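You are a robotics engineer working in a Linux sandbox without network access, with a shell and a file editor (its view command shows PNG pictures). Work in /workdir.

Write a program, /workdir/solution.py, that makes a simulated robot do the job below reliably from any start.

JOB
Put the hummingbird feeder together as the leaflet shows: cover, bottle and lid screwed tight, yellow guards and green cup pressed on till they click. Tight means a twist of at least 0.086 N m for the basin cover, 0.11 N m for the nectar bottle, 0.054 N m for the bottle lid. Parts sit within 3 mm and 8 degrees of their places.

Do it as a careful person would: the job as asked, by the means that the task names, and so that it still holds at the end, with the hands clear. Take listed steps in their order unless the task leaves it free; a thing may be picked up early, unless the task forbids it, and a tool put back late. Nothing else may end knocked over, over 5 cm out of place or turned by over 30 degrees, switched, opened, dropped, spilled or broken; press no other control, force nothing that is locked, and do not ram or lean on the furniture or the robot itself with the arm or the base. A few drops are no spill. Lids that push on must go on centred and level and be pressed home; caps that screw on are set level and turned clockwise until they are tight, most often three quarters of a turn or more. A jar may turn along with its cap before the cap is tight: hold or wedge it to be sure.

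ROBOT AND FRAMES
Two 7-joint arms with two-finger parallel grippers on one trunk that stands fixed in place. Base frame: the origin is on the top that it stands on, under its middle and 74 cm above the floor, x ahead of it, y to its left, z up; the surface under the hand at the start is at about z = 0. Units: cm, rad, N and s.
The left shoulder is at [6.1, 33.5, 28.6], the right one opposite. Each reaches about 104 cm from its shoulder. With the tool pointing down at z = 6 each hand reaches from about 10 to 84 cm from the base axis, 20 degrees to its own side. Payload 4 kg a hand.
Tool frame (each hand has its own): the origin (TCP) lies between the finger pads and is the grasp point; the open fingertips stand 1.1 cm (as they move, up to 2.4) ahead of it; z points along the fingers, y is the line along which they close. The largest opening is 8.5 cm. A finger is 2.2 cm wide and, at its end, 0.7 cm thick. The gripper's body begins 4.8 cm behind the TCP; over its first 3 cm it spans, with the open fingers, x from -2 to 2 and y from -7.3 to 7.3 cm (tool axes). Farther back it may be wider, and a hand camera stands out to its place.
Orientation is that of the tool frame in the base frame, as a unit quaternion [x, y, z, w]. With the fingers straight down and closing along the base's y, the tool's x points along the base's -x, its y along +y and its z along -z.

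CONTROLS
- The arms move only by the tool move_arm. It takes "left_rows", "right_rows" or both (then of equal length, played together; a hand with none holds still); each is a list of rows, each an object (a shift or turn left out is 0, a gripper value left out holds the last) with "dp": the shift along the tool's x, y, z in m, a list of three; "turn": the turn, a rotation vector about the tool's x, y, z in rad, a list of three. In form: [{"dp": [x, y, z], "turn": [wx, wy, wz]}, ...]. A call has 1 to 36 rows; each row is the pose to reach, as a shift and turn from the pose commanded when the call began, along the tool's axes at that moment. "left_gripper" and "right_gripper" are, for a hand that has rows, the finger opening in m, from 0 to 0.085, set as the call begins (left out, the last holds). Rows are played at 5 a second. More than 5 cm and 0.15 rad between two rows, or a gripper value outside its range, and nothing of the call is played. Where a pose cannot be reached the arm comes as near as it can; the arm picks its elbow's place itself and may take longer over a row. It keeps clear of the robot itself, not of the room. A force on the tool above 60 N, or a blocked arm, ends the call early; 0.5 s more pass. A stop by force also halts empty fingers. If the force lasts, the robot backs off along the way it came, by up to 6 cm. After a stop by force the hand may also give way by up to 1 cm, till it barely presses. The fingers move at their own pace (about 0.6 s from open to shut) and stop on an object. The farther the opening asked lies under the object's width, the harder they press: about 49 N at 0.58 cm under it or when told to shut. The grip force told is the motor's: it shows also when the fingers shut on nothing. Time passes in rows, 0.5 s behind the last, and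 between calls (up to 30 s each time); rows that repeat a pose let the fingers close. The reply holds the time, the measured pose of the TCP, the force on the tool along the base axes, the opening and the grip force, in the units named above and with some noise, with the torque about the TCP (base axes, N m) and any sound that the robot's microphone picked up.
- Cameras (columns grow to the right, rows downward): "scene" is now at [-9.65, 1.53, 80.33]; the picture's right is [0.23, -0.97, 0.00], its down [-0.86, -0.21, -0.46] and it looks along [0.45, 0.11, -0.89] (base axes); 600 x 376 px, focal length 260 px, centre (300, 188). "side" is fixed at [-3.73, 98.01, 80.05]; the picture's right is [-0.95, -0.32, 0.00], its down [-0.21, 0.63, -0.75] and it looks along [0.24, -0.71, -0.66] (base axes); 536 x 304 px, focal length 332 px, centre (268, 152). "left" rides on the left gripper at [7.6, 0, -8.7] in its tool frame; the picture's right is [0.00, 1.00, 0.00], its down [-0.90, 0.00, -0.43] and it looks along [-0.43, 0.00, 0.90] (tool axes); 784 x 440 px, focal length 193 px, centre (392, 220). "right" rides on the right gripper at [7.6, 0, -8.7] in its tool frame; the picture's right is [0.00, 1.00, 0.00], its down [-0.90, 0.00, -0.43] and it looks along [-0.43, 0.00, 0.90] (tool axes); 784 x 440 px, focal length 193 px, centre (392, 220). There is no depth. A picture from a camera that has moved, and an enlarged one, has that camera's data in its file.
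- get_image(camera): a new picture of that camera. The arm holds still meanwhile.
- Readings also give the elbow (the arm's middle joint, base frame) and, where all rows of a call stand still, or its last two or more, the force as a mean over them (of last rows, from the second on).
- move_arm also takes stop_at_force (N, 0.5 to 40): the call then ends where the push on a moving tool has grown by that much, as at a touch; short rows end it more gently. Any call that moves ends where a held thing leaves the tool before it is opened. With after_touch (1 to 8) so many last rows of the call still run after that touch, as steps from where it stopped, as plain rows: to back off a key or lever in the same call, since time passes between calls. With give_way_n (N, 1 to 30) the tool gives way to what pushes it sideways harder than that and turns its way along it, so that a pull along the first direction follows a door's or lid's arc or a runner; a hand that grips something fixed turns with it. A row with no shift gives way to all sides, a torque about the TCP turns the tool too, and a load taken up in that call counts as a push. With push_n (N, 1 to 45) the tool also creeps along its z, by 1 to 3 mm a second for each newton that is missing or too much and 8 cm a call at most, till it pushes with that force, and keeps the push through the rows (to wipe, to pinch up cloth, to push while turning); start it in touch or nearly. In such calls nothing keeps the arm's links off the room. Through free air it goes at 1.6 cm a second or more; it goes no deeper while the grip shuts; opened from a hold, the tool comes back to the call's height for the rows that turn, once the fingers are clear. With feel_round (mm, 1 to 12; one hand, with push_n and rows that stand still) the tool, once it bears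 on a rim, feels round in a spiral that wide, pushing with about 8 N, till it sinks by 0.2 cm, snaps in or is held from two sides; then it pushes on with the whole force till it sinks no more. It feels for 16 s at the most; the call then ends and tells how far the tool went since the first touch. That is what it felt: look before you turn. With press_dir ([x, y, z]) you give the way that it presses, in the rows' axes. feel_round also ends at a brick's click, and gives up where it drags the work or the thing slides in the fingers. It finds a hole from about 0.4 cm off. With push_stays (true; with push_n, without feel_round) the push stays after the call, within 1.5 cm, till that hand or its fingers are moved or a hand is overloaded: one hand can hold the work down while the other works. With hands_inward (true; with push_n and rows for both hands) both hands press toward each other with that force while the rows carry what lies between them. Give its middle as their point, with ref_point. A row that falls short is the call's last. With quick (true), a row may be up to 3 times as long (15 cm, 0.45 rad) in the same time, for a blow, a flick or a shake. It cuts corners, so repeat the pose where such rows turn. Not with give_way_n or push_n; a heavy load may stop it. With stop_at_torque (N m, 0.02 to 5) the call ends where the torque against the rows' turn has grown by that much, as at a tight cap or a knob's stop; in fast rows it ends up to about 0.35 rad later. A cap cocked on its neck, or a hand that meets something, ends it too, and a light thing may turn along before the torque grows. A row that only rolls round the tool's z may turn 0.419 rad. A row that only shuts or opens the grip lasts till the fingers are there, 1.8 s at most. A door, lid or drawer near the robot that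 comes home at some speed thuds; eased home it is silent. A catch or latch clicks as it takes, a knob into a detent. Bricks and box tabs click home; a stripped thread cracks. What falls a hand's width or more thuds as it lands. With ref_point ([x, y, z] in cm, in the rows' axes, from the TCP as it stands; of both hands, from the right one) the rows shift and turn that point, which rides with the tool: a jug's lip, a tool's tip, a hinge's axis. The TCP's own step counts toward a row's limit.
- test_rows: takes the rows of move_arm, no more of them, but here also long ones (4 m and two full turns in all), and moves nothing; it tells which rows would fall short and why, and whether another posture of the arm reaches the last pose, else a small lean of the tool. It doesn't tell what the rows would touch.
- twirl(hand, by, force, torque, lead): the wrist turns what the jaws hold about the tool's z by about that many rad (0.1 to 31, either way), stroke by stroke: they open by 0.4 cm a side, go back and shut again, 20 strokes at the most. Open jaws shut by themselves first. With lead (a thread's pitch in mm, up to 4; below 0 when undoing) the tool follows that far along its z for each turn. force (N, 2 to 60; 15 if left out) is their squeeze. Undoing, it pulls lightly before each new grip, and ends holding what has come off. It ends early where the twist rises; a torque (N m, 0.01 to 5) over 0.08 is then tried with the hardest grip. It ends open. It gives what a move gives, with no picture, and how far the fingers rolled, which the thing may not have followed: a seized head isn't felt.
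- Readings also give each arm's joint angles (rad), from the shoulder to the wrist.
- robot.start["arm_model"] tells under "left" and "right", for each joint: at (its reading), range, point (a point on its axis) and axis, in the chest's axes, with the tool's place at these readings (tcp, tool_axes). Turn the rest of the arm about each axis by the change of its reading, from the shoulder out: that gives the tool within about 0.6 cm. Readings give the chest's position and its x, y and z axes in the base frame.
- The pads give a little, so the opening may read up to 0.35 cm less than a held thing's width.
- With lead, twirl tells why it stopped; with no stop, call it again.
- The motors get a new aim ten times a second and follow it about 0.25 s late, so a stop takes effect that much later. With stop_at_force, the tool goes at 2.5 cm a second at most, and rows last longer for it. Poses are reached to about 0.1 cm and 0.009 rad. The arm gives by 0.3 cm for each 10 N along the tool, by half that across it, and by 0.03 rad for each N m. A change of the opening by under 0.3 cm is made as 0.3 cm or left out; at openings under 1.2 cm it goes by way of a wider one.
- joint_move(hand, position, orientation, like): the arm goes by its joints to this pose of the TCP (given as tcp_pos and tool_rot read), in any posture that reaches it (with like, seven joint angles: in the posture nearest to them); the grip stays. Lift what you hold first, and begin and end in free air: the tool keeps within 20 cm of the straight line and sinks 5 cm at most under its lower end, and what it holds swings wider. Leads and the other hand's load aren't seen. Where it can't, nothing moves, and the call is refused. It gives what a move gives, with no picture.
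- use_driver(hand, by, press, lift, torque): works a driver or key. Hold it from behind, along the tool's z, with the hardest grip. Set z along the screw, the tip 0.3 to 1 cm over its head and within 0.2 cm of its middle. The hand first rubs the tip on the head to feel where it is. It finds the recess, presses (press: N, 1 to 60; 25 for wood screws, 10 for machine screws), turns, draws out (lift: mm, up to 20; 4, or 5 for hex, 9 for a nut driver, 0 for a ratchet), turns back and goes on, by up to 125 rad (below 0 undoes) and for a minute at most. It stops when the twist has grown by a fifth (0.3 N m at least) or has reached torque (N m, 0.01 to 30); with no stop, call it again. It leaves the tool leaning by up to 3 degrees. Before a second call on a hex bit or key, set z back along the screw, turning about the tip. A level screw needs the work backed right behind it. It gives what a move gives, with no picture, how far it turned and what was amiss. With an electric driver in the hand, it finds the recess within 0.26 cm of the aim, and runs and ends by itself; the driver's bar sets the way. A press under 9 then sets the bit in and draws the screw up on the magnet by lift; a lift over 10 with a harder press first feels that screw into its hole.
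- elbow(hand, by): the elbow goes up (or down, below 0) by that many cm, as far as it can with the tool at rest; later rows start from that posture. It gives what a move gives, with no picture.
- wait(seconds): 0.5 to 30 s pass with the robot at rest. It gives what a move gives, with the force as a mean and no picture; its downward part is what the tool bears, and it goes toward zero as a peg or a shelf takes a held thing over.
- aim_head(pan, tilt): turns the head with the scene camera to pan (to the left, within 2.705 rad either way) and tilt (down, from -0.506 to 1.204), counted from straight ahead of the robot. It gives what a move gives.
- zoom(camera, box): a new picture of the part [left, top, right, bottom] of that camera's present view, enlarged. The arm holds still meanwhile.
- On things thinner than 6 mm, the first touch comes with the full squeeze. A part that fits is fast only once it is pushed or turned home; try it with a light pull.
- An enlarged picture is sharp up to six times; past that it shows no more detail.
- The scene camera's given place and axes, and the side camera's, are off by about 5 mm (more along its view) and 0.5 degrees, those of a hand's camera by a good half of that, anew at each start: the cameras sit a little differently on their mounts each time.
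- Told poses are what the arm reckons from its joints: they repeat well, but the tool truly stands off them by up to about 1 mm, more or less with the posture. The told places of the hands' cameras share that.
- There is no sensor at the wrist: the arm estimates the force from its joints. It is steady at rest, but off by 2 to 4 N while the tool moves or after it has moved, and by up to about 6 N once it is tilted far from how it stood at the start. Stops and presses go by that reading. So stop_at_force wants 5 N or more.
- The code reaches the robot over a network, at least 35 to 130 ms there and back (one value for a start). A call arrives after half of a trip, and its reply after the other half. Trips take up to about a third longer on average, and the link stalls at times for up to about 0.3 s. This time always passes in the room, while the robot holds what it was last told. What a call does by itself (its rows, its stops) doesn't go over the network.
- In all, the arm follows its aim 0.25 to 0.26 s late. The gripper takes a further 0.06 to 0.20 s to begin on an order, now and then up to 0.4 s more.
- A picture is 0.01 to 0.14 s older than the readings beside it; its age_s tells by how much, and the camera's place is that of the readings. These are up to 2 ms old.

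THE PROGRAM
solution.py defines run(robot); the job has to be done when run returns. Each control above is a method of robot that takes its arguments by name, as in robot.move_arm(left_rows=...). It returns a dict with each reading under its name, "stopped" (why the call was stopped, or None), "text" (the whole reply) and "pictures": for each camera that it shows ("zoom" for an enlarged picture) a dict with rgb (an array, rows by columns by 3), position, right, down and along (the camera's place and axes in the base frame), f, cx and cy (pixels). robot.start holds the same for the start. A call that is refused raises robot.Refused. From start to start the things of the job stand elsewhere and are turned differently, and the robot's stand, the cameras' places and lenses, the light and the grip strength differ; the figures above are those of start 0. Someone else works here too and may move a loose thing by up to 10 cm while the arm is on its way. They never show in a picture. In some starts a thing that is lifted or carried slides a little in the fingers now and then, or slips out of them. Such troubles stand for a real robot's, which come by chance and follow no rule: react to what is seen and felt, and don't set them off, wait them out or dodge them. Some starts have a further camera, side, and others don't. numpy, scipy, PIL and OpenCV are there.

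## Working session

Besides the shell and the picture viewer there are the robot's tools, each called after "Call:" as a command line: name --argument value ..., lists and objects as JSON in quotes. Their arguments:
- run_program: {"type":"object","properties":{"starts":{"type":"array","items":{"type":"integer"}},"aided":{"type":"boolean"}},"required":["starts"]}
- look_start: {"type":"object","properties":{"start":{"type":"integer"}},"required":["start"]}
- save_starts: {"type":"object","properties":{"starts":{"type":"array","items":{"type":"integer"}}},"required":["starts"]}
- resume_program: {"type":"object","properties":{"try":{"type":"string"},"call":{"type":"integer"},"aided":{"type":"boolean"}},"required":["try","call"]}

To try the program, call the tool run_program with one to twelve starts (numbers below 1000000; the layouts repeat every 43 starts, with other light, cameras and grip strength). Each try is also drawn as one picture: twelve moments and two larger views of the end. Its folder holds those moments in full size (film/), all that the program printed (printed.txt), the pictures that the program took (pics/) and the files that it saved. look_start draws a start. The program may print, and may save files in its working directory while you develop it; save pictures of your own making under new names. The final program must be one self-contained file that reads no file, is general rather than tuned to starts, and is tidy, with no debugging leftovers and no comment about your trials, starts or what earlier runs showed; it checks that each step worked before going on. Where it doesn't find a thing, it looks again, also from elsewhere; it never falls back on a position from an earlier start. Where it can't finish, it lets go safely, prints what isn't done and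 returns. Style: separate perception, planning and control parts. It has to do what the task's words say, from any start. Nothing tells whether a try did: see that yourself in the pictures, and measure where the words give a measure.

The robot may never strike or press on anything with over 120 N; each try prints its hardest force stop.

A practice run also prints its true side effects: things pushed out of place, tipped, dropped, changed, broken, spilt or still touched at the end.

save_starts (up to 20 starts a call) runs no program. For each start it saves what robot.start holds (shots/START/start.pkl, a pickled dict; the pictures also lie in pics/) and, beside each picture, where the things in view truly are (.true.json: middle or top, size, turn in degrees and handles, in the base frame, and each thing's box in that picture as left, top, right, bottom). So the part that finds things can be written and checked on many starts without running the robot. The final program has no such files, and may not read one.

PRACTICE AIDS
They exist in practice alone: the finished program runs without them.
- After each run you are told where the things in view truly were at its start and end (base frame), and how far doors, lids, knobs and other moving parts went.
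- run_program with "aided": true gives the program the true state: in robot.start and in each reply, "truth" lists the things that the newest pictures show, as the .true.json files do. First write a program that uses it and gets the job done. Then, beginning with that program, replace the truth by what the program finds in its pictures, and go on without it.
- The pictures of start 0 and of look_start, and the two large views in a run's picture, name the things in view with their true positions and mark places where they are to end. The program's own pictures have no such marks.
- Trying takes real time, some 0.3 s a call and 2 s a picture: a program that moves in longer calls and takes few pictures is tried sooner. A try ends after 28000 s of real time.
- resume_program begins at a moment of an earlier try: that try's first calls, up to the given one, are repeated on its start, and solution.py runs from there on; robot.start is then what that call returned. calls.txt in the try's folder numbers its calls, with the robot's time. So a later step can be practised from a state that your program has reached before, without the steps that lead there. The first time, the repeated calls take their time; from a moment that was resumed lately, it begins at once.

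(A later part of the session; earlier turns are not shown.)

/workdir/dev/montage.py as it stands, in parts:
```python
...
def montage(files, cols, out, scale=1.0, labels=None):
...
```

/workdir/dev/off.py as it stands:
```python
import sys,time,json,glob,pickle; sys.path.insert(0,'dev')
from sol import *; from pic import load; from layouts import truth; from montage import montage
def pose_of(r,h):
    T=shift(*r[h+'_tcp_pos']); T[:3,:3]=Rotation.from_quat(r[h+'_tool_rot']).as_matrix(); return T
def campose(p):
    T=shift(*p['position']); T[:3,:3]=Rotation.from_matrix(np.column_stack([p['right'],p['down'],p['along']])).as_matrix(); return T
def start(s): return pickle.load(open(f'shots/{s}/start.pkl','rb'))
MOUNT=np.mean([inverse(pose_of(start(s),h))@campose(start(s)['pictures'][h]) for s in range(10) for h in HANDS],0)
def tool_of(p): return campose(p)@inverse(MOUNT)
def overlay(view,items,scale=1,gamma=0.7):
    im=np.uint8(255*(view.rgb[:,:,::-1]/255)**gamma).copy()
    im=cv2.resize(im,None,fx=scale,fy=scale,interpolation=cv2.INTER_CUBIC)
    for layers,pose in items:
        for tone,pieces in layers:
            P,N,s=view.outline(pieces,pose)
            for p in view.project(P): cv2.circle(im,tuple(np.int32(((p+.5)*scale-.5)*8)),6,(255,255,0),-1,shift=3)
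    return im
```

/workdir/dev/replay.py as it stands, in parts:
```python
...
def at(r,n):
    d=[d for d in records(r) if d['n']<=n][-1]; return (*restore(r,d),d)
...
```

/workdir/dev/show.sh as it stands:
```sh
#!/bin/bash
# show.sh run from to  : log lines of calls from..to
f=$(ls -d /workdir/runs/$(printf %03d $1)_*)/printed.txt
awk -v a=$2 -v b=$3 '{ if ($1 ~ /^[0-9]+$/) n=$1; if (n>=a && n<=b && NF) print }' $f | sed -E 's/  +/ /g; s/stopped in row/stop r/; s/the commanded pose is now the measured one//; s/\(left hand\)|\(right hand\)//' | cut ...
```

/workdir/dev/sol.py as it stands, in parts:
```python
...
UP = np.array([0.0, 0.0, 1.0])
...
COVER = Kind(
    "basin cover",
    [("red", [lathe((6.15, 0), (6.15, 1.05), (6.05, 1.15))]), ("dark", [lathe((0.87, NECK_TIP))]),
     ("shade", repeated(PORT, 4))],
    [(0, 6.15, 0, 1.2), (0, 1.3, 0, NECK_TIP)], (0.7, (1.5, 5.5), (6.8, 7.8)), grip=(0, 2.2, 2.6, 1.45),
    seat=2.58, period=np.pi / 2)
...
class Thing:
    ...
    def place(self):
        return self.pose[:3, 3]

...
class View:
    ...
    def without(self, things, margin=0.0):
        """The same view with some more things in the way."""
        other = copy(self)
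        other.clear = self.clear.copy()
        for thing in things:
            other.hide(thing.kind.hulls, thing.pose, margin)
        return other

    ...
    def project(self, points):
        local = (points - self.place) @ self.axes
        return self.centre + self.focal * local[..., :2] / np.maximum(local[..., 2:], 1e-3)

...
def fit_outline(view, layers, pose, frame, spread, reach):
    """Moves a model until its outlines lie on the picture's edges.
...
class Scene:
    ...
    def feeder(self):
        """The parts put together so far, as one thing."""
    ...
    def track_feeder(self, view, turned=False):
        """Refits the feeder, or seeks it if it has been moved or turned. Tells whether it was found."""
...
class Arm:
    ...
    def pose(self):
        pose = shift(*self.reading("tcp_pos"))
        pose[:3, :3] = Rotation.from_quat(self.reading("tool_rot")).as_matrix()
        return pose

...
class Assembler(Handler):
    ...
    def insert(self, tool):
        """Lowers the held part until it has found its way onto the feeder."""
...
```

```bash
cd /workdir && dev/show.sh 46 30 100 190; python3 dev/replay.py 46 2 1.0 42 43 46 79
```

```text
 30 34.9 < update 
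 basin [32.68 19.31] z0.00 y0 t0.0 s1.00 TRUE [32.6, 19.2] y-111.0 t0 z[0.0, 3.4]
 guard [36.61 8.01] z0.00 y0 t0.0 s1.00 TRUE [36.5, 8.0] y98.0 t0 z[0.0, 1.4]
 guard [27.39 7.95] z0.00 y0 t0.0 s1.00 TRUE [27.3, 7.9] y96.0 t0 z[0.0, 1.4] missing [] 
 30 34.9 > mount perch ring
 30 34.9 > fetch ring [37.74 41.98] z0.00 y61 t0.0 s0.81 TRUE [36.8, 41.0] y106.0 t0 z[0.0, 1.0]
 30 34.9 < next_move Move(left c0.5 lean0 goal None) 
 31 39.0 . r J [32.71, -7.95, 76.12] F [-1.4, 1.1, -0.2] Tz -0.1 w 8.51 g 0.0 q3,7 0.07 0.007 
 32 41.4 . l 6r {'gripper': 0.0155} [42.73, 32.83, 76.09] F [0.1, -2.0, 2.4] Tz 0.25 w 1.56 g 0.0 q3,7 -0.051 -0.003 
 33 46.8 . l J [46.11, 42.11, 8.6] F [0.2, -1.4, 1.6] Tz 0.03 w 1.56 g 0.2 q3,7 0.014 -1.344 
 33 46.8 > confirm ring [37.74 41.98] z0.00 y61 t0.0 s0.81 TRUE [36.8, 41.0] y106.0 t0 z[0.0, 1.0]
 34 46.8 < update 
 ring [36.7 40.95] z0.00 y61 t0.0 s0.81 TRUE [36.8, 41.0] y106.0 t0 z[0.0, 1.0] missing [] 
 34 46.8 < next_move Move(left c0.0 lean0 goal None) 
 34 46.8 > close_on ring [36.7 40.95] z0.00 y61 t0.0 s0.81 TRUE [36.8, 41.0] y106.0 t0 z[0.0, 1.0] P([ 4.19 -7.26 2.59] y30)
 35 48.0 . l 1r [45.12, 41.08, 8.58] F [-0.6, -0.5, 0.3] Tz -0.01 w 1.56 g 0.0 q3,7 0.016 -1.367 
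 36 50.3 . l 9r {'stop_at_force': 12} [45.05, 41.04, 4.13] F [-1.1, -1.6, 2.0] Tz -0.08 w 1.56 g 0.0 q3,7 0.021 -1.36 
 37 51.7 . l 4r {'stop_at_force': 10} [45.07, 41.11, 2.59] F [-0.8, -0.6, 2.7] Tz -0.06 w 1.56 g 0.1 q3,7 0.024 -1.354 
 38 53.7 . l 6r {'gripper': 0.0} [45.06, 41.1, 2.65] F [-0.7, -0.8, 2.0] Tz -0.12 w 0.64 g 47.9 q3,7 0.016 -1.347 
 39 55.2 . l 5r [45.09, 41.08, 8.63] F [0.2, -1.2, 0.1] Tz -0.05 w 0.64 g 48.1 q3,7 0.033 -1.356 
 39 55.2 > line_up
 39 55.2 > sight_feeder P([41.06 19.37 2.6 ] y90)
 40 56.3 . l J [45.15, 41.08, 11.65] F [0.6, -0.1, 0.4] Tz -0.18 w 0.64 g 47.5 q3,7 0.04 -1.356 
 41 59.4 . l J [41.07, 8.38, 7.55] F [-0.7, -0.4, 0.8] Tz 0.01 w 0.64 g 48.0 q3,7 0.028 -2.154 
 42 59.4 < track_feeder False basin [32.68 19.31] z0.00 y0 t0.0 s1.00 TRUE [32.6, 19.2] y-111.0 t0 z[0.0, 3.4] score 0.00 
 43 59.4 < track_feeder False basin [32.68 19.31] z0.00 y0 t0.0 s1.00 TRUE [32.6, 19.2] y-111.0 t0 z[0.0, 3.4] score 0.00 
 43 59.4 !! TROUBLE sight_feeder the feeder is not where it was
 43 59.4 > mount perch ring
 43 59.4 > line_up
 43 59.4 > sight_feeder P([41.06 19.37 2.6 ] y90)
 44 60.6 . l 1r [41.07, 8.36, 7.53] F [-0.6, -0.6, 1.1] Tz 0.01 w 0.64 g 47.4 q3,7 0.028 -2.155 
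 45 60.6 < track_feeder False basin [32.68 19.31] z0.00 y0 t0.0 s1.00 TRUE [32.6, 19.2] y-111.0 t0 z[0.0, 3.4] score 0.00 
 46 60.6 < track_feeder False basin [32.68 19.31] z0.00 y0 t0.0 s1.00 TRUE [32.6, 19.2] y-111.0 t0 z[0.0, 3.4] score 0.00 
 46 60.6 !! TROUBLE sight_feeder the feeder is not where it was
 46 60.6 > put_away
 46 60.6 > set_down P([36. 40. 0.] y60)
 47 62.1 . l J [41.06, 8.42, 10.54] F [0.2, -1.1, -0.6] Tz -0.13 w 0.64 g 47.7 q3,7 0.033 -2.154 
 48 65.1 . l J [44.35, 40.0, 7.63] F [-0.6, -2.5, 0.6] Tz -0.1 w 0.64 g 47.6 q3,7 0.042 -1.34 
 49 65.1 < fit_held ring [35.98 40.14] z4.96 y60 t0.2 s0.79 TRUE [36.1, 40.1] y104.0 t0 z[4.9, 6.0] in tool [ 0.12 -8.39 2.6 ] was [-0.06 -8.38 2.6 ] rot [0.02 0.05 0.17] 
 49 65.1 < update [] missing [] 
 50 66.0 . l 1r [44.39, 39.84, 6.7] F [-0.6, -0.3, 1.2] Tz 0.14 w 0.64 g 47.9 q3,7 0.042 -1.342 
 51 69.0 . l 11r {'stop_at_force': 8.0} [44.33, 39.87, 2.67] F [-1.8, -2.4, 7.2] Tz -0.07 w 0.64 g 46.9 q3,7 0.037 -1.328 
 52 70.6 . l 2r {'gripper': 0.0155} [44.33, 39.86, 2.67] F [-1.2, -1.6, 1.1] Tz -0.02 w 1.61 g 0.0 q3,7 0.038 -1.328 
 53 72.3 . l 6r [44.33, 39.91, 9.47] F [-0.6, -0.8, 0.2] Tz -0.16 w 1.61 g 0.0 q3,7 0.065 -1.339 
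 53 72.3 > confirm ring [36. 40.] z0.00 y60 t0.0 s0.81 TRUE [36.1, 40.0] y104.0 t0 z[0.0, 1.0]
 54 72.3 < update 
 ring [35.94 39.93] z-0.00 y59 t0.0 s0.81 TRUE [36.1, 40.0] y104.0 t0 z[0.0, 1.0] missing [] 
 54 72.3 > mount perch ring
 54 72.3 > fetch ring [35.94 39.93] z-0.00 y59 t0.0 s0.81 TRUE [36.1, 40.0] y104.0 t0 z[0.0, 1.0]
 54 72.3 < next_move Move(left c0.0 lean0 goal None) 
 55 73.3 . l 1r [44.31, 39.79, 8.51] F [-1.0, -0.9, 0.8] Tz 0.08 w 1.61 g 0.0 q3,7 0.054 -1.319 
 55 73.3 > confirm ring [35.94 39.93] z-0.00 y59 t0.0 s0.81 TRUE [36.1, 40.0] y104.0 t0 z[0.0, 1.0]
 56 73.3 < update 
 ring [35.96 39.94] z-0.00 y59 t0.0 s0.81 TRUE [36.1, 40.0] y104.0 t0 z[0.0, 1.0] missing [] 
 56 73.3 < next_move Move(left c0.0 lean0 goal None) 
 56 73.3 > close_on ring [35.96 39.94] z-0.00 y59 t0.0 s0.81 TRUE [36.1, 40.0] y104.0 t0 z[0.0, 1.0] P([ 4.19 -7.26 2.59] y30)
 57 74.3 . l 1r [44.38, 39.89, 8.62] F [-1.4, -1.7, 0.7] Tz 0.02 w 1.61 g 0.0 q3,7 0.061 -1.33 
 58 76.6 . l 9r {'stop_at_force': 12} [44.33, 39.79, 4.21] F [0.6, -1.1, 2.2] Tz 0.17 w 1.61 g 0.0 q3,7 0.056 -1.316 
 59 78.2 . l 5r {'stop_at_force': 10} [44.38, 39.82, 2.53] F [-1.3, -1.9, 2.3] Tz 0.06 w 1.61 g 0.1 q3,7 0.056 -1.311 
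 60 80.2 . l 6r {'gripper': 0.0} [44.38, 39.81, 2.53] F [-1.9, -1.8, 2.0] Tz -0.06 w 0.64 g 48.1 q3,7 0.054 -1.311 
 61 81.9 . l 6r [44.32, 39.87, 8.66] F [-0.6, -0.6, -0.3] Tz -0.28 w 0.64 g 47.7 q3,7 0.075 -1.316 
 61 81.9 > line_up
 61 81.9 > sight_feeder P([40.84 17.18 2.49] y75)
 62 83.0 . l J [44.34, 39.82, 11.64] F [-0.3, -1.2, -0.2] Tz -0.21 w 0.64 g 47.4 q3,7 0.086 -1.323 
 63 85.9 . l J [38.01, 6.52, 7.45] F [-0.1, -0.5, 0.9] Tz 0.09 w 0.64 g 48.3 q3,7 0.019 -1.981 
 64 85.9 < track_feeder True basin [32.54 19.24] z0.00 y0 t0.0 s1.00 TRUE [32.6, 19.2] y-111.0 t0 z[0.0, 3.4] score 0.00 
 64 85.9 < fit_held ring [29.9 8.79] z4.96 y45 t0.4 s0.71 TRUE [30.0, 8.7] y90.0 t0 z[4.8, 6.0] in tool [ 0.1 -8.42 2.49] was [-0.05 -8.43 2.49] rot [0.08 0.21 0.24] 
 64 85.9 < line_up P([40.65 16.97 2.49] y75) 
 64 85.9 > insert P([40.65 16.97 2.49] y75)
 65 87.7 . l 5r [40.56, 16.99, 7.44] F [-0.3, -1.5, -0.3] Tz 0.09 w 0.64 g 47.8 q3,7 0.012 -1.723 
 66 88.6 . l 2r [40.69, 16.99, 6.26] F [-1.0, -0.4, 2.2] Tz 0.07 w 0.64 g 47.5 q3,7 0.016 -1.723 
 67 90.2 . l 5r [40.7, 16.95, 6.31] F [-0.9, -1.1, 1.2] Tz -0.02 w 0.64 g 47.7 q3,7 0.016 -1.723 
 68 91.7 . l 5r [40.66, 17.03, 6.24] F [-0.8, 0.0, 0.7] Tz -0.08 w 0.64 g 47.6 q3,7 0.016 -1.721 
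 69 93.3 . l 5r [40.64, 16.91, 6.29] F [-0.7, -0.9, 0.4] Tz -0.09 w 0.64 g 48.3 q3,7 0.017 -1.723 
 70 94.9 . l 5r [40.64, 16.96, 6.32] F [-0.4, -0.7, 0.8] Tz -0.1 w 0.64 g 47.5 q3,7 0.017 -1.721 
 71 97.8 . l 12r {'stop_at_force': 6} [40.65, 16.9, 4.17] F [-1.1, -1.3, 3.5] Tz 0.18 w 0.64 g 47.8 q3,7 0.021 -1.719 
 72 99.0 . l 2r {'gripper': 0.0155} [40.66, 16.93, 4.05] F [-1.3, -1.2, 2.0] Tz 0.16 w 1.61 g 0.1 q3,7 0.021 -1.719 
 73 100.3 . l 4r [40.64, 17.02, 8.6] F [-0.5, -1.0, 0.2] Tz -0.11 w 1.61 g 0.0 q3,7 0.002 -1.742 
 73 100.3 > inspect ring [32.53 19.17] z1.60 y45 t0.0 s0.81 TRUE [32.7, 19.2] y90.0 t0 z[1.6, 2.6]
 74 100.3 < track_feeder True basin [32.53 19.26] z0.00 y0 t0.0 s1.00 TRUE [32.6, 19.2] y-111.0 t0 z[0.0, 3.4] score 0.00 
 74 100.3 < inspect None ring [32.51 19.16] z1.60 y45 t0.0 s0.81 TRUE [32.7, 19.2] y90.0 t0 z[1.6, 2.6] 
 74 100.3 > mount basin cover
 74 100.3 > fetch cover [30.65 61.07] z0.00 y79 t0.0 s1.00 TRUE [30.6, 60.6] y168.0 t0 z[0.0, 2.9]
 74 100.3 < next_move Move(left c0.4 lean0 goal None) 
 75 101.9 . l 3r {'gripper': 0.0345} [40.65, 17.0, 8.58] F [-0.2, -1.0, 0.4] Tz -0.1 w 3.47 g 0.2 q3,7 0.0 -1.742 
 76 106.2 . l J [30.62, 61.14, 9.81] F [0.5, -1.1, 0.8] Tz -0.05 w 3.47 g 0.1 q3,7 0.042 -0.494 
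 76 106.2 > confirm cover [30.65 61.07] z0.00 y79 t0.0 s1.00 TRUE [30.6, 60.6] y168.0 t0 z[0.0, 2.9]
 77 106.2 < update 
 cover [30.52 60.51] z0.00 y79 t0.0 s1.00 TRUE [30.6, 60.6] y168.0 t0 z[0.0, 2.9] missing [] 
 77 106.2 < next_move Move(left c0.0 lean0 goal None) 
 77 106.2 > close_on cover [30.52 60.51] z0.00 y79 t0.0 s1.00 TRUE [30.6, 60.6] y168.0 t0 z[0.0, 2.9] P([0. 0. 3.84] y0)
 78 107.2 . l 1r [30.56, 60.38, 9.84] F [-0.2, -1.0, 0.8] Tz -0.03 w 3.47 g 0.2 q3,7 0.04 -0.497 
 79 109.5 . l 9r {'stop_at_force': 12} [30.51, 60.5, 5.41] F [-0.5, -0.6, 1.8] Tz 0.1 w 3.47 g 0.0 q3,7 0.038 -0.485 
 80 110.9 . l 4r {'stop_at_force': 10} [30.47, 60.54, 3.9] F [-1.2, -0.7, 2.1] Tz 0.02 w 3.47 g 0.1 q3,7 0.031 -0.476 
 81 112.8 . l 6r {'gripper': 0.017} [30.48, 60.56, 3.9] F [-1.5, -0.5, 1.7] Tz 0.04 w 1.68 g 0.1 q3,7 0.031 -0.476 
 82 114.4 . l 3r {'gripper': 0.0345} [30.49, 60.56, 3.9] F [-1.5, -0.7, 1.9] Tz 0.04 w 3.47 g 0.1 q3,7 0.031 -0.476 
 83 115.6 . l 3r [30.51, 60.46, 9.89] F [-0.2, -1.0, 0.8] Tz -0.13 w 3.47 g 0.0 q3,7 0.049 -0.483 
 83 115.6 !! TROUBLE close_on the fingers missed the basin cover
 83 115.6 > mount basin cover
 83 115.6 > fetch cover [30.52 60.51] z0.00 y79 t0.0 s1.00 TRUE [37.6, 58.1] y171.0 t0 z[0.0, 2.9]
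 83 115.6 < next_move Move(left c0.0 lean0 goal None) 
 84 116.4 . l 1r [30.46, 60.49, 9.78] F [-0.2, -1.1, 1.5] Tz -0.04 w 3.47 g 0.0 q3,7 0.028 -0.501 
 84 116.4 > confirm cover [30.52 60.51] z0.00 y79 t0.0 s1.00 TRUE [37.6, 58.1] y171.0 t0 z[0.0, 2.9]
 85 116.4 < update 
 cover [37.48 58.03] z0.00 y81 t0.0 s1.00 TRUE [37.6, 58.1] y171.0 t0 z[0.0, 2.9] missing [] 
 85 116.4 < next_move Move(left c0.1 lean0 goal None) 
 86 118.5 . l J [37.39, 58.07, 9.83] F [-1.2, -1.3, 0.1] Tz 0.05 w 3.47 g 0.0 q3,7 -0.017 -0.504 
 86 118.5 > confirm cover [37.48 58.03] z0.00 y81 t0.0 s1.00 TRUE [37.6, 58.1] y171.0 t0 z[0.0, 2.9]
 87 118.5 < update 
 cover [37.45 58.07] z0.00 y81 t0.0 s1.00 TRUE [37.6, 58.1] y171.0 t0 z[0.0, 2.9] missing [] 
 87 118.5 < next_move Move(left c0.0 lean0 goal None) 
 87 118.5 > close_on cover [37.45 58.07] z0.00 y81 t0.0 s1.00 TRUE [37.6, 58.1] y171.0 t0 z[0.0, 2.9] P([0. 0. 3.84] y-15)
 88 120.2 . l 1r [37.54, 58.03, 9.83] F [-1.8, -0.7, 0.5] Tz -0.12 w 3.47 g 0.1 q3,7 -0.026 -0.489 
 89 122.6 . l 9r {'stop_at_force': 12} [37.4, 58.09, 5.47] F [-1.0, -1.3, 1.9] Tz 0.08 w 3.47 g 0.1 q3,7 -0.012 -0.496 
 90 124.2 . l 5r {'stop_at_force': 10} [37.49, 58.12, 3.88] F [-0.2, -0.9, 2.1] Tz -0.04 w 3.47 g 0.1 q3,7 -0.007 -0.501 
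 91 126.2 . l 6r {'gripper': 0.017} [37.54, 58.06, 3.91] F [0.1, -0.1, 2.0] Tz -0.1 w 2.55 g 48.3 q3,7 -0.007 -0.503 
 92 127.7 . l 5r [37.41, 58.08, 9.79] F [-1.6, -1.4, -1.1] Tz -0.16 w 2.55 g 48.3 q3,7 -0.007 -0.49 
 92 127.7 > line_up
 92 127.7 > sight_feeder P([32.55 19.28 3.91] y60)
 93 132.4 . l J [28.03, 11.48, 11.9] F [0.1, -1.2, 0.5] Tz -0.05 w 2.55 g 48.4 q3,7 -0.01 -1.826 
 94 133.6 . l J [28.03, 11.53, 8.9] F [-0.3, -0.7, 1.3] Tz -0.06 w 2.55 g 48.0 q3,7 -0.007 -1.826 
 95 133.6 < track_feeder True basin [32.49 19.27] z0.00 y0 t0.0 s1.00 TRUE [32.6, 19.2] y-111.0 t0 z[0.0, 3.4] score 0.00 
 95 133.6 < fit_held cover [28.02 11.56] z4.88 y73 t0.3 s0.92 TRUE [28.0, 11.4] y162.0 t0 z[4.7, 7.7] in tool [ 0.02 -0.01 4.02] was [-0.03 -0. 3.91] rot [-0.31 0.01 1.68] 
 95 133.6 < line_up P([32.49 19.25 4.02] y60) 
 95 133.6 > insert P([32.49 19.25 4.02] y60)
 96 135.1 . l 4r [32.57, 19.23, 8.93] F [-1.3, -1.5, 0.2] Tz -0.03 w 2.55 g 47.8 q3,7 -0.01 -1.518 
 97 136.1 . l 2r [32.54, 19.23, 7.86] F [-0.7, -0.7, 1.3] Tz 0.13 w 2.55 g 47.5 q3,7 -0.007 -1.522 
 98 137.7 . l 5r [32.44, 19.26, 7.88] F [-0.8, -1.1, 0.6] Tz 0.06 w 2.55 g 48.5 q3,7 -0.003 -1.527 
 99 139.2 . l 5r [32.43, 19.22, 7.81] F [0.3, -0.8, 0.0] Tz -0.03 w 2.55 g 47.4 q3,7 -0.002 -1.527 
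 100 140.8 . l 5r [32.52, 19.23, 7.75] F [-1.0, -1.3, 0.5] Tz -0.2 w 2.55 g 47.7 q3,7 -0.003 -1.518 
```

View /workdir/view/m.png

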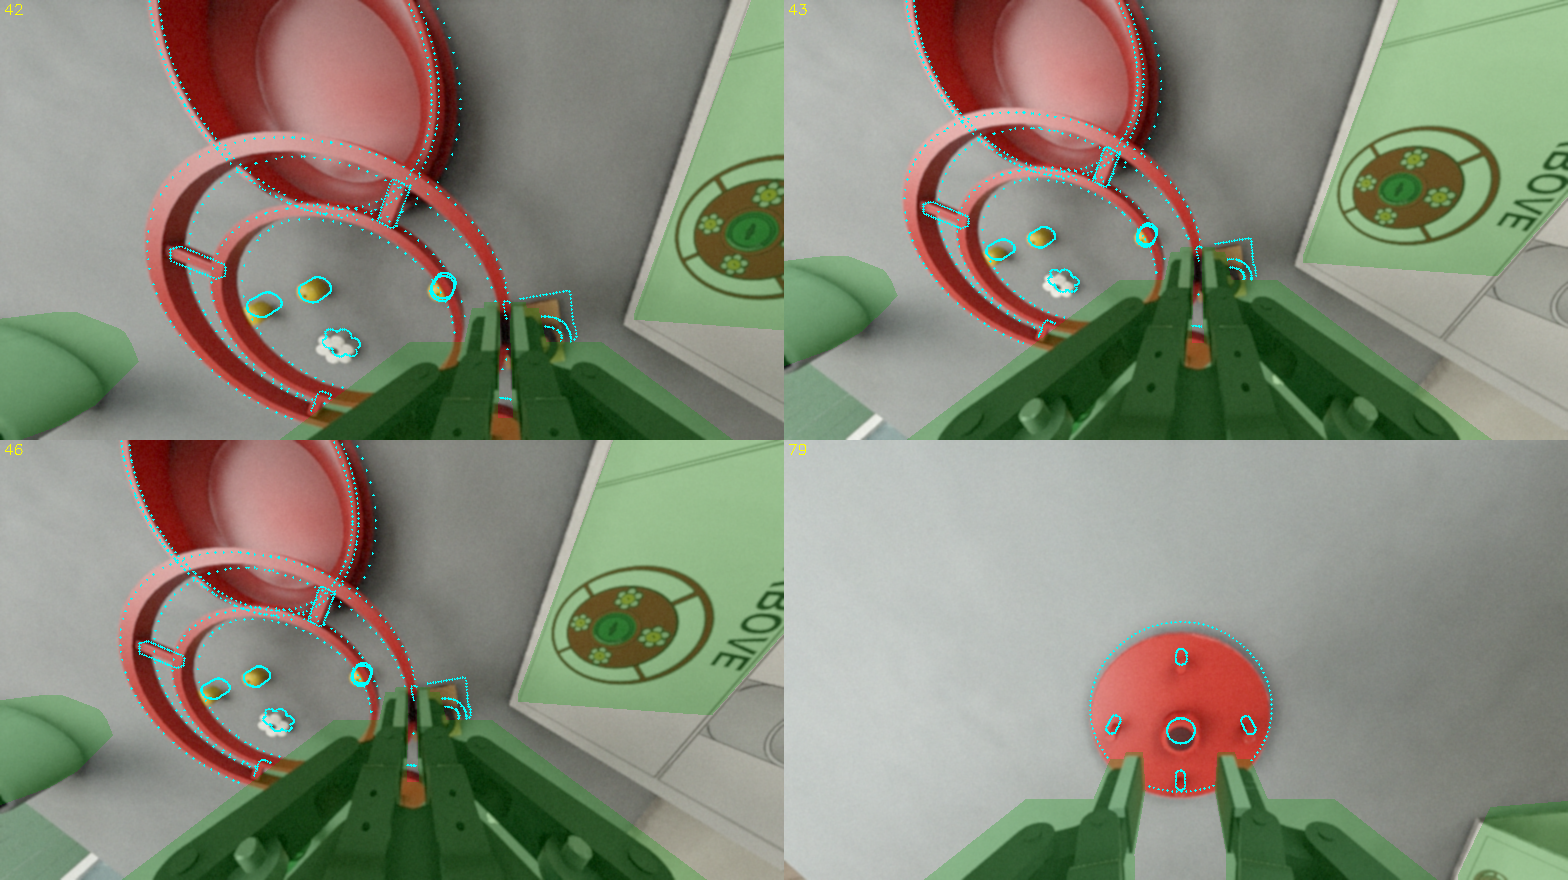

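```bash
cd /workdir && dev/show.sh 46 100 200 230 | grep -v "^ [0-9]* [0-9.]* \. . J\|confirm\|next_move\|update\|^ guard\|fetch\|close_on"
```

```text
 100 140.8 . l 5r [32.52, 19.23, 7.75] F [-1.0, -1.3, 0.5] Tz -0.2 w 2.55 g 47.7 q3,7 -0.003 -1.518 
 101 142.2 . l 4r {'stop_at_force': 6} [32.58, 19.27, 7.23] F [-1.4, -0.4, 5.3] Tz -0.2 w 2.55 g 47.6 q3,7 -0.01 -1.508 
 101 142.2 > screw_home
 102 149.0 . l 21r {'push_n': 15, 'stop_at_torque': 0.8} [32.54, 19.22, 6.93] F [-2.0, 0.8, 11.8] Tz 0.18 w 2.55 g 47.6 q3,7 -0.942 1.098 
 103 150.2 . l 3r {'push_n': 3} [32.49, 19.27, 6.94] F [-0.5, -0.9, 1.7] Tz 0.2 w 2.55 g 48.6 q3,7 -0.942 1.1 
 104 150.2 < track_ring -0.01 ring [32.59 19.18] z1.60 y45 t0.0 s0.81 TRUE [32.7, 19.2] y90.0 t0 z[1.6, 2.6] 
 105 151.7 . l 2r {'gripper': 0.0345} [32.48, 19.26, 6.85] F [-0.4, -0.7, 1.2] Tz 0.22 w 3.45 g 0.1 q3,7 -0.939 1.094 
 106 152.5 . l 1r [32.52, 19.26, 6.98] F [0.0, 0.1, 0.6] Tz -0.07 w 3.45 g 0.0 q3,7 -0.951 1.119 
 107 155.9 . l 12r [32.58, 19.22, 6.98] F [-0.9, -0.1, 0.6] Tz -0.07 w 3.45 g 0.0 q3,7 0.525 -1.332 
 108 157.8 . l 6r {'gripper': 0.017} [32.55, 19.23, 6.99] F [-0.5, -0.9, 0.5] Tz 0.03 w 2.55 g 47.7 q3,7 0.525 -1.332 
 109 163.7 . l 19r {'push_n': 15, 'stop_at_torque': 0.8} [32.71, 19.1, 6.76] F [-0.7, -1.7, 14.7] Tz 0.21 w 2.55 g 48.1 q3,7 -0.412 0.906 
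 110 164.9 . l 3r {'push_n': 3} [32.68, 19.17, 6.76] F [0.2, -2.0, 3.9] Tz -0.18 w 2.55 g 47.2 q3,7 -0.417 0.916 
 111 164.9 < track_ring -0.45 ring [32.75 18.96] z1.60 y19 t0.0 s0.81 TRUE [32.7, 18.9] y64.0 t0 z[1.6, 2.6] 
 112 166.4 . l 2r {'gripper': 0.0345} [32.51, 19.21, 6.73] F [-0.1, -0.7, 1.4] Tz -0.13 w 3.45 g 0.1 q3,7 -0.415 0.913 
 113 167.8 . l 4r [32.57, 19.27, 11.21] F [-1.7, 0.5, 0.3] Tz -0.02 w 3.45 g 0.0 q3,7 -0.538 1.03 
 113 167.8 > inspect cover [32.71 19.12] z2.58 y39 t0.0 s1.00 TRUE [32.7, 19.1] y129.0 t0 z[2.6, 5.5]
 114 167.8 < track_feeder True cover [32.89 18.96] z2.58 y38 t0.0 s1.00 TRUE [32.7, 19.1] y129.0 t0 z[2.6, 5.5] score 0.00 
 114 167.8 < inspect None cover [32.89 18.96] z2.58 y38 t0.0 s1.00 TRUE [32.7, 19.1] y129.0 t0 z[2.6, 5.5] 
 114 167.8 > mount port flower
 flower [27.38 2.63] z0.00 y2 t0.0 s1.00 TRUE [27.4, 2.6] y2.0 t0 z[0.0, 0.8] missing [] 
 117 172.6 . l 1r [27.3, 2.59, 8.53] F [0.0, -0.9, 0.4] Tz -0.05 w 3.45 g 0.0 q3,7 0.012 0.061 
 118 175.0 . l 9r {'stop_at_force': 12} [27.41, 2.71, 3.97] F [-0.4, -1.5, 1.8] Tz 0.19 w 3.45 g 0.0 q3,7 0.005 0.068 
 119 176.3 . l 4r {'stop_at_force': 10} [27.37, 2.58, 2.56] F [0.1, -1.2, 1.2] Tz 0.06 w 3.45 g 0.0 q3,7 0.005 0.066 
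 120 178.5 . l 6r {'gripper': 0.0182} [27.37, 2.58, 2.57] F [0.0, -1.1, 1.5] Tz 0.07 w 2.69 g 48.2 q3,7 0.005 0.066 
 121 180.1 . l 5r [27.29, 2.69, 8.54] F [-0.9, -1.6, 1.3] Tz -0.15 w 2.69 g 47.7 q3,7 0.0 0.061 
 121 180.1 > line_up
 121 180.1 > sight_feeder P([36.32 21.65 2.57] y-128)
 124 187.4 < track_feeder True cover [32.86 18.91] z2.58 y39 t0.0 s1.00 TRUE [32.7, 19.1] y129.0 t0 z[2.6, 5.5] score 0.00 
 124 187.4 < fit_held flower [37.64 23.4 ] z6.96 y-68 t0.1 s0.67 TRUE [37.7, 23.4] y-67.0 t0 z[6.9, 7.7] in tool [ 0. -0.01 2.56] was [-0.04 0. 2.57] rot [ 0. -0.17 -0.03] 
 124 187.4 < line_up P([36.29 21.68 2.56] y-128) 
 124 187.4 > insert P([36.29 21.68 2.56] y-128)
 125 188.3 . l 1r [36.33, 21.66, 9.43] F [-0.9, -1.2, 1.1] Tz -0.07 w 2.69 g 48.4 q3,7 0.012 1.887 
 126 189.3 . l 2r [36.27, 21.67, 8.31] F [-1.6, -1.4, 2.3] Tz 0.04 w 2.69 g 48.0 q3,7 0.007 1.888 
 127 190.8 . l 10r {'stop_at_force': 6} [36.23, 21.69, 7.93] F [-0.6, -0.2, 1.9] Tz -0.03 w 2.69 g 47.8 q3,7 0.005 1.887 stop r 5 : the force on the tool changed by as much as was asked; the commanded pose now lies on the row's li
 128 192.0 . l 8r {'stop_at_force': 6} [36.24, 21.7, 7.93] F [-1.0, 0.4, 1.7] Tz -0.02 w 2.69 g 48.3 q3,7 0.003 1.885 stop r 3 : the force on the tool changed by as much as was asked; the commanded pose now lies on the row's line,
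 129 196.1 . l 4r {'push_n': 9, 'feel_round': 4} [36.19, 21.78, 6.37] F [-0.5, -1.7, 2.7] Tz 0.09 w 2.69 g 48.4 q3,7 -0.012 1.892 the left tool went since the first touch: [-0.06, 0.08, -1.55] | stop r 4 : it sank and bears again,
 130 197.3 . l 3r {'push_n': 3} [36.2, 21.78, 6.36] F [-1.0, -1.6, 4.5] Tz 0.1 w 2.69 g 47.7 q3,7 -0.01 1.89 
 131 198.5 . l 2r {'gripper': 0.0357} [36.2, 21.79, 6.23] F [-0.4, -1.6, 1.8] Tz 0.07 w 3.56 g 0.0 q3,7 -0.01 1.89 
 132 199.8 . l 4r [36.19, 21.79, 10.78] F [-0.7, -0.5, 0.1] Tz -0.19 w 3.56 g 0.1 q3,7 -0.021 1.883 
 132 199.8 > inspect flower [36.2 21.76] z3.80 y-68 t0.0 s1.00 TRUE [36.3, 21.8] y-68.0 t0 z[3.8, 4.6]
 133 199.8 < track_feeder True cover [32.89 18.93] z2.58 y38 t0.0 s1.00 TRUE [32.7, 19.1] y128.0 t0 z[2.6, 5.5] score 0.00 
 133 199.8 < inspect None flower [36.16 21.76] z3.80 y-69 t0.0 s1.00 TRUE [36.3, 21.8] y-68.0 t0 z[3.8, 4.6] 
 133 199.8 > mount port flower
 flower [50.95 -4.19] z0.00 y46 t0.0 s0.98 TRUE [51.0, -4.2] y167.0 t0 z[0.0, 0.8] missing [] 
 138 207.7 . l 1r [50.93, -4.22, 8.56] F [0.5, -0.8, 0.9] Tz -0.09 w 3.56 g 0.0 q3,7 0.003 0.595 
 139 210.0 . l 9r {'stop_at_force': 12} [50.95, -4.2, 3.96] F [0.3, -1.6, 2.0] Tz 0.12 w 3.56 g 0.0 q3,7 -0.002 0.595 
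 140 211.5 . l 4r {'stop_at_force': 10} [50.95, -4.22, 2.49] F [-1.1, -1.0, 1.9] Tz 0.13 w 3.56 g 0.1 q3,7 -0.003 0.595 
 141 213.6 . l 6r {'gripper': 0.0182} [50.92, -4.15, 2.56] F [-1.0, -1.3, 1.6] Tz 0.07 w 2.69 g 48.3 q3,7 -0.003 0.595 
 142 215.2 . l 5r [50.95, -4.18, 8.42] F [-1.1, -0.6, 0.1] Tz -0.13 w 2.69 g 47.7 q3,7 -0.009 0.59 
 142 215.2 > line_up
 142 215.2 > sight_feeder P([29.42 16.19 2.56] y25)
 144 220.9 < track_feeder True cover [32.87 18.94] z2.58 y38 t0.0 s1.00 TRUE [32.7, 19.1] y128.0 t0 z[2.6, 5.5] score 0.00 
 144 220.9 < fit_held flower [27.44 15.26] z6.94 y144 t0.3 s0.85 TRUE [27.5, 15.2] y-95.0 t0 z[6.9, 7.7] in tool [ 0.03 -0. 2.55] was [0.02 0. 2.56] rot [ 0. -0.14 -0.12] 
 144 220.9 < line_up P([29.39 16.2 2.55] y25) 
 144 220.9 > insert P([29.39 16.2 2.55] y25)
 145 221.9 . l 1r [29.4, 16.32, 9.38] F [-0.1, -1.0, 0.5] Tz 0.13 w 2.69 g 48.2 q3,7 0.007 -1.037 
 146 222.8 . l 2r [29.41, 16.14, 8.39] F [0.3, -1.3, 1.4] Tz 0.16 w 2.69 g 47.6 q3,7 0.014 -1.051 
 147 224.4 . l 5r [29.41, 16.2, 8.31] F [-0.9, -1.3, 1.7] Tz 0.11 w 2.69 g 47.6 q3,7 0.005 -1.031 
 148 225.7 . l 10r {'stop_at_force': 6} [29.39, 16.21, 7.95] F [-0.4, -0.8, 2.3] Tz 0.02 w 2.69 g 48.0 q3,7 0.005 -1.031 stop r 4 : the force on the tool changed by as much as was asked; the commanded pose now lies on the row's li
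 149 226.8 . l 8r {'stop_at_force': 6} [29.4, 16.19, 7.95] F [-0.2, -1.3, 2.7] Tz 0.06 w 2.69 g 47.6 q3,7 0.005 -1.03 stop r 3 : the force on the tool changed by as much as was asked; the commanded pose now lies on the row's line,
 150 232.6 . l 4r {'push_n': 9, 'feel_round': 4} [29.21, 16.36, 6.36] F [-0.5, -0.6, 2.3] Tz -0.07 w 2.71 g 48.0 q3,7 0.019 -1.038 the left tool went since the first touch: [-0.19, 0.2, -1.6] | stop r 4 : it sank and bears again, 
 151 233.8 . l 3r {'push_n': 3} [29.23, 16.36, 6.36] F [-0.6, -0.1, 4.1] Tz -0.04 w 2.71 g 48.1 q3,7 0.017 -1.037 
 152 235.1 . l 2r {'gripper': 0.0357} [29.23, 16.36, 6.35] F [-0.4, -0.5, 1.4] Tz -0.05 w 3.56 g 0.0 q3,7 0.017 -1.037 
 153 236.5 . l 4r [29.22, 16.37, 10.82] F [-0.6, -1.0, 0.3] Tz 0.01 w 3.56 g 0.0 q3,7 0.024 -1.04 
 153 236.5 > inspect flower [29.25 16.39] z3.80 y145 t0.0 s0.98 TRUE [29.3, 16.3] y-95.0 t0 z[3.8, 4.6]
 154 236.5 < track_feeder True cover [32.86 18.92] z2.58 y38 t0.0 s1.00 TRUE [32.7, 19.0] y127.0 t0 z[2.6, 5.5] score 0.00 
 154 236.5 < inspect None flower [29.21 16.4 ] z3.80 y144 t0.0 s0.98 TRUE [29.3, 16.3] y-95.0 t0 z[3.8, 4.6] 
 154 236.5 > mount port flower
 156 244.4 . r 5r {'gripper': 0.0357} [32.73, -7.92, 76.1] F [-1.6, 0.9, -0.5] Tz 0.0 w 3.56 g 0.2 q3,7 0.066 0.007 
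 flower [ 52.55 -13.08] z0.00 y45 t0.0 s1.00 TRUE [52.5, -13.0] y-135.0 t0 z[0.0, 0.8] missing [] 
 160 250.6 . r 1r [52.51, -13.09, 8.55] F [-0.6, 0.6, 0.7] Tz 0.04 w 3.56 g 0.0 q3,7 -0.003 -0.661 
 161 252.9 . r 9r {'stop_at_force': 12} [52.55, -13.08, 4.06] F [-0.7, 1.4, 2.5] Tz 0.13 w 3.56 g 0.2 q3,7 0.0 -0.663 
 162 254.4 . r 4r {'stop_at_force': 10} [52.58, -13.03, 2.43] F [0.0, 0.8, 1.3] Tz 0.04 w 3.56 g 0.0 q3,7 0.002 -0.66 
 163 256.4 . r 6r {'gripper': 0.0182} [52.62, -13.06, 2.43] F [-0.4, 0.0, -0.3] Tz -0.03 w 2.69 g 48.1 q3,7 0.002 -0.66 
 164 258.1 . r 6r [52.48, -13.1, 8.5] F [-0.3, 0.5, -0.3] Tz -0.11 w 2.69 g 48.1 q3,7 -0.002 -0.653 
 164 258.1 > line_up
 164 258.1 > sight_feeder P([30.24 22.35 2.43] y-36)
 167 263.4 < track_feeder True cover [33.01 18.79] z2.58 y38 t0.0 s1.00 TRUE [32.7, 19.0] y127.0 t0 z[2.6, 5.5] score 0.00 
 167 263.4 < fit_held flower [28.37 23.72] z6.85 y24 t0.4 s0.91 TRUE [28.3, 23.8] y-156.0 t0 z[6.8, 7.6] in tool [-0.13 -0.02 2.41] was [-0.09 0. 2.43] rot [ 0. -0.21 0.03] 
 167 263.4 < line_up P([30.41 22.18 2.41] y-36) 
 167 263.4 > insert P([30.41 22.18 2.41] y-36)
 168 264.3 . r 1r [30.36, 22.18, 9.32] F [-0.4, 2.0, 0.8] Tz 0.05 w 2.69 g 47.7 q3,7 0.014 -1.772 
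 169 265.2 . r 2r [30.47, 22.16, 8.2] F [0.0, 1.5, 2.8] Tz 0.15 w 2.69 g 48.1 q3,7 0.021 -1.777 
 170 266.8 . r 5r [30.42, 22.25, 8.21] F [0.2, 1.8, 0.4] Tz 0.01 w 2.69 g 47.8 q3,7 0.021 -1.777 
 171 268.4 . r 5r [30.43, 22.18, 8.19] F [-0.5, 1.6, 1.0] Tz 0.15 w 2.69 g 47.5 q3,7 0.023 -1.777 
 172 269.9 . r 10r {'stop_at_force': 6} [30.46, 22.22, 7.83] F [-0.2, 1.3, 2.5] Tz 0.18 w 2.69 g 47.2 q3,7 0.023 -1.777 stop r 5 : the force on the tool changed by as much as was asked; the commanded pose now lies on the row's lin
 173 271.2 . r 9r {'stop_at_force': 6} [30.46, 22.24, 7.83] F [-0.3, 1.3, 2.7] Tz 0.13 w 2.69 g 47.6 q3,7 0.024 -1.777 stop r 4 : the force on the tool changed by as much as was asked; the commanded pose now lies on the row's line
 174 288.4 . r 4r {'push_n': 9, 'feel_round': 4} [30.6, 22.1, 7.65] F [-2.4, 5.2, 7.1] Tz -0.01 w 2.71 g 48.5 q3,7 0.021 -1.744 the right tool went since the first touch: [0.22, -0.19, -0.16]
 175 289.5 . r 3r {'push_n': 3} [30.6, 22.0, 7.67] F [-2.4, 5.5, 3.7] Tz 0.05 w 2.71 g 48.5 q3,7 0.023 -1.744 
 176 290.7 . r 3r [30.42, 21.87, 8.99] F [-0.8, 1.3, -1.0] Tz -0.09 w 2.71 g 48.1 q3,7 0.031 -1.766 
 176 290.7 !! TROUBLE insert the port flower doesn't find its way onto the feeder
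 176 290.7 > mount port flower
 176 290.7 > line_up
 176 290.7 > sight_feeder P([30.41 22.18 2.41] y-36)
 177 291.5 . r 1r [28.74, 23.53, 9.29] F [0.4, 1.0, 0.7] Tz 0.2 w 2.71 g 47.9 q3,7 0.038 -1.808 
 178 291.5 < track_feeder True cover [31.57 19.23] z2.58 y-67 t0.0 s1.00 TRUE [31.7, 19.4] y113.0 t0 z[2.6, 5.5] score 0.00 
 178 291.5 < fit_held flower [28.57 23.67] z6.88 y23 t0.4 s0.70 TRUE [28.6, 23.7] y-156.0 t5 z[6.7, 7.8] in tool [-0.24 -0.02 2.41] was [-0.13 -0.02 2.41] rot [ 0.01 -0.04 -0.16] 
 178 291.5 > sight_feeder P([27.77 17.5 2.41] y7)
 180 294.6 < track_feeder True cover [31.63 19.26] z2.58 y-67 t0.0 s1.00 TRUE [31.7, 19.4] y113.0 t0 z[2.6, 5.5] score 0.00 
 180 294.6 < fit_held flower [25.58 17.27] z6.94 y67 t0.7 s0.71 TRUE [25.4, 17.3] y-112.0 t6 z[6.8, 7.9] in tool [-0.04 -0.03 2.41] was [-0.24 -0.02 2.41] rot [ 0. -0.07 -0.21] 
 180 294.6 < line_up P([27.64 17.49 2.41] y7) 
 180 294.6 > insert P([27.64 17.49 2.41] y7)
 181 295.4 . r 1r [27.59, 17.48, 9.29] F [-0.6, 0.7, 1.2] Tz 0.01 w 2.71 g 47.7 q3,7 -0.003 -1.047 
 182 296.4 . r 2r [27.59, 17.48, 8.14] F [0.9, 1.7, 2.0] Tz 0.17 w 2.71 g 47.8 q3,7 -0.007 -1.037 
 183 298.0 . r 5r [27.68, 17.53, 8.13] F [0.8, 1.3, 1.1] Tz 0.06 w 2.71 g 48.3 q3,7 -0.003 -1.044 
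 184 299.6 . r 5r [27.62, 17.46, 8.17] F [1.0, 0.7, 0.5] Tz 0.01 w 2.71 g 47.4 q3,7 -0.002 -1.047 
 185 301.1 . r 10r {'stop_at_force': 6} [27.62, 17.5, 7.86] F [0.1, 0.6, 2.5] Tz 0.07 w 2.71 g 48.2 q3,7 -0.002 -1.047 stop r 4 : the force on the tool changed by as much as was asked; the commanded pose now lies on the row's line
 186 302.3 . r 9r {'stop_at_force': 6} [27.62, 17.5, 7.86] F [0.4, 0.8, 2.4] Tz 0.07 w 2.71 g 47.9 q3,7 -0.002 -1.047 stop r 3 : the force on the tool changed by as much as was asked; the commanded pose now lies on the row's line,
 187 308.1 . r 4r {'push_n': 9, 'feel_round': 4} [27.53, 17.78, 7.04] F [0.4, 0.9, 2.4] Tz 0.22 w 2.71 g 48.2 q3,7 0.005 -1.056 the right tool went since the first touch: [-0.08, 0.26, -0.79] | stop r 4 : it sank and bears again, 
 188 309.3 . r 3r {'push_n': 3} [27.54, 17.8, 7.03] F [0.1, 0.7, 3.8] Tz 0.21 w 2.71 g 48.2 q3,7 0.005 -1.056 
 189 310.6 . r 4r [27.72, 17.48, 9.3] F [-0.5, 2.2, -1.1] Tz -0.09 w 2.71 g 47.8 q3,7 -0.003 -1.04 
 189 310.6 !! TROUBLE insert the port flower doesn't find its way onto the feeder
 189 310.6 > put_away
 189 310.6 > set_down P([16. 14. 0.] y0)
 191 315.7 < fit_held flower [15.88 14.19] z4.99 y0 t0.1 s0.85 TRUE [15.8, 14.1] y-179.0 t4 z[4.9, 5.9] in tool [-0.24 -0.02 2.41] was [-0.04 -0.03 2.41] rot [ 0. 0.09 -0.19] 
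 192 316.6 . r 1r [16.09, 13.79, 6.4] F [-0.3, 1.5, 0.3] Tz 0.14 w 2.71 g 48.0 q3,7 0.012 -2.409 
 193 319.6 . r 11r {'stop_at_force': 8.0} [16.08, 13.87, 2.48] F [0.8, 1.5, 2.1] Tz 0.23 w 2.71 g 48.0 q3,7 0.019 -2.41 stop r 11 : the force on the tool changed by as much as was asked; the commanded pose now lies on the row's li
 194 320.4 . r 1r {'stop_at_force': 8.0} [16.05, 13.82, 2.48] F [0.0, 0.6, 7.9] Tz 0.16 w 2.71 g 47.7 q3,7 0.017 -2.403 
 195 322.1 . r 2r {'gripper': 0.0357} [16.03, 13.79, 2.47] F [1.2, 1.5, 1.4] Tz 0.16 w 3.56 g 0.0 q3,7 0.017 -2.403 
 196 323.9 . r 6r [16.07, 13.82, 9.21] F [0.3, 0.2, 0.5] Tz -0.05 w 3.56 g 0.0 q3,7 0.026 -2.398 
 flower [16.03 13.86] z0.00 y1 t0.0 s1.00 TRUE [15.9, 13.9] y-179.0 t0 z[0.0, 0.8] missing [] 
 197 323.9 > mount port flower
 199 326.1 . r 1r [16.05, 13.83, 8.5] F [0.7, -0.4, 2.1] Tz 0.15 w 3.56 g 0.1 q3,7 0.016 -2.377 
 flower [16.03 13.84] z0.00 y1 t0.0 s1.00 TRUE [15.9, 13.9] y-179.0 t0 z[0.0, 0.8] missing [] 
```

```bash
cd /workdir && cat > /tmp/t6.py <<'EOF'
import sys; sys.path.insert(0,'dev')
from replay import *
ims=[]
for n in (114,124,144,167):
    v,sc,d=at(46,n)
    if n==114: sc.mounted.append([t for t in sc.things if t.kind is COVER][0])
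    if sc.held: v=v.without([sc.held],0.01)
    sc.track_feeder(v,n==114); F=sc.feeder()
    print(n,F.place.round(2),[ (t['name'][-5:],t['centre']) for t in d['truth'] if t['name'] in ('basin cover','perch ring','feeder basin')])
    for i,l in enumerate(F.kind.layers):
        f=fit_outline(v,[l],F.pose,F.pose,(5,5,0,0,0,0.1*(l[0]=='shade')),0.4); print('   ',l[0],f.pose[:2,3].round(2),f.seen.round(2),f.support.round(2))
    f=fit_outline(v,[('red',F.kind.layers[0][1][:1])],F.pose,F.pose,(5,5,0,0,0,0),0.4); print('    rim only',f.pose[:2,3].round(2),f.seen.round(2),f.support.round(2))
    im=overlay(v,[(F.kind.layers,F.pose)],2); c=(v.project(F.place+3*UP)*2).astype(int)
    im=np.pad(im,((400,400),(400,400),(0,0))); ims.append(im[c[1]+60:c[1]+740,c[0]+40:c[0]+760])
montage(ims,2,'view/m.png',1.0,labels=[114,124,144,167])
EOF
python3 /tmp/t6.py
```

```text
114 [32.67 19.12 -0.  ] [('basin', [32.7, 19.1, 1.7]), (' ring', [32.7, 18.9, 2.1]), ('cover', [32.7, 19.1, 4.0])]
    red [32.64 19.04] [0.86] [0.82]
    dark [32.67 19.12] [1.] [1.]
    shade [32.62 19.12] [0.5] [0.82]
    rim only [32.63 19.  ] [0.84] [0.75]
124 [32.64 19.07 -0.  ] [('basin', [32.7, 19.1, 1.7]), (' ring', [32.7, 18.9, 2.1]), ('cover', [32.7, 19.1, 4.0])]
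    red [32.59 19.06] [1.] [0.77]
    dark [32.65 19.07] [1.] [1.]
    shade [32.64 19.07] [1.] [0.82]
    rim only [32.59 19.06] [1.] [0.8]
144 [32.65 19.1   0.  ] [('basin', [32.7, 19.1, 1.7]), (' ring', [32.8, 18.9, 2.1]), ('cover', [32.7, 19.1, 4.0])]
    red [32.7  19.08] [1.] [0.66]
    dark [32.65 19.1 ] [1.] [1.]
    shade [32.66 19.1 ] [1.] [0.85]
    rim only [32.7  19.09] [1.] [0.68]
167 [32.79 18.95  0.  ] [('basin', [32.7, 19.0, 1.7]), (' ring', [32.7, 18.9, 2.1]), ('cover', [32.7, 19.0, 4.0])]
    red [32.94 18.94] [1.] [0.52]
    dark [32.79 18.95] [1.] [1.]
    shade [32.79 18.96] [1.] [0.76]
    rim only [32.94 18.95] [1.] [0.52]
```

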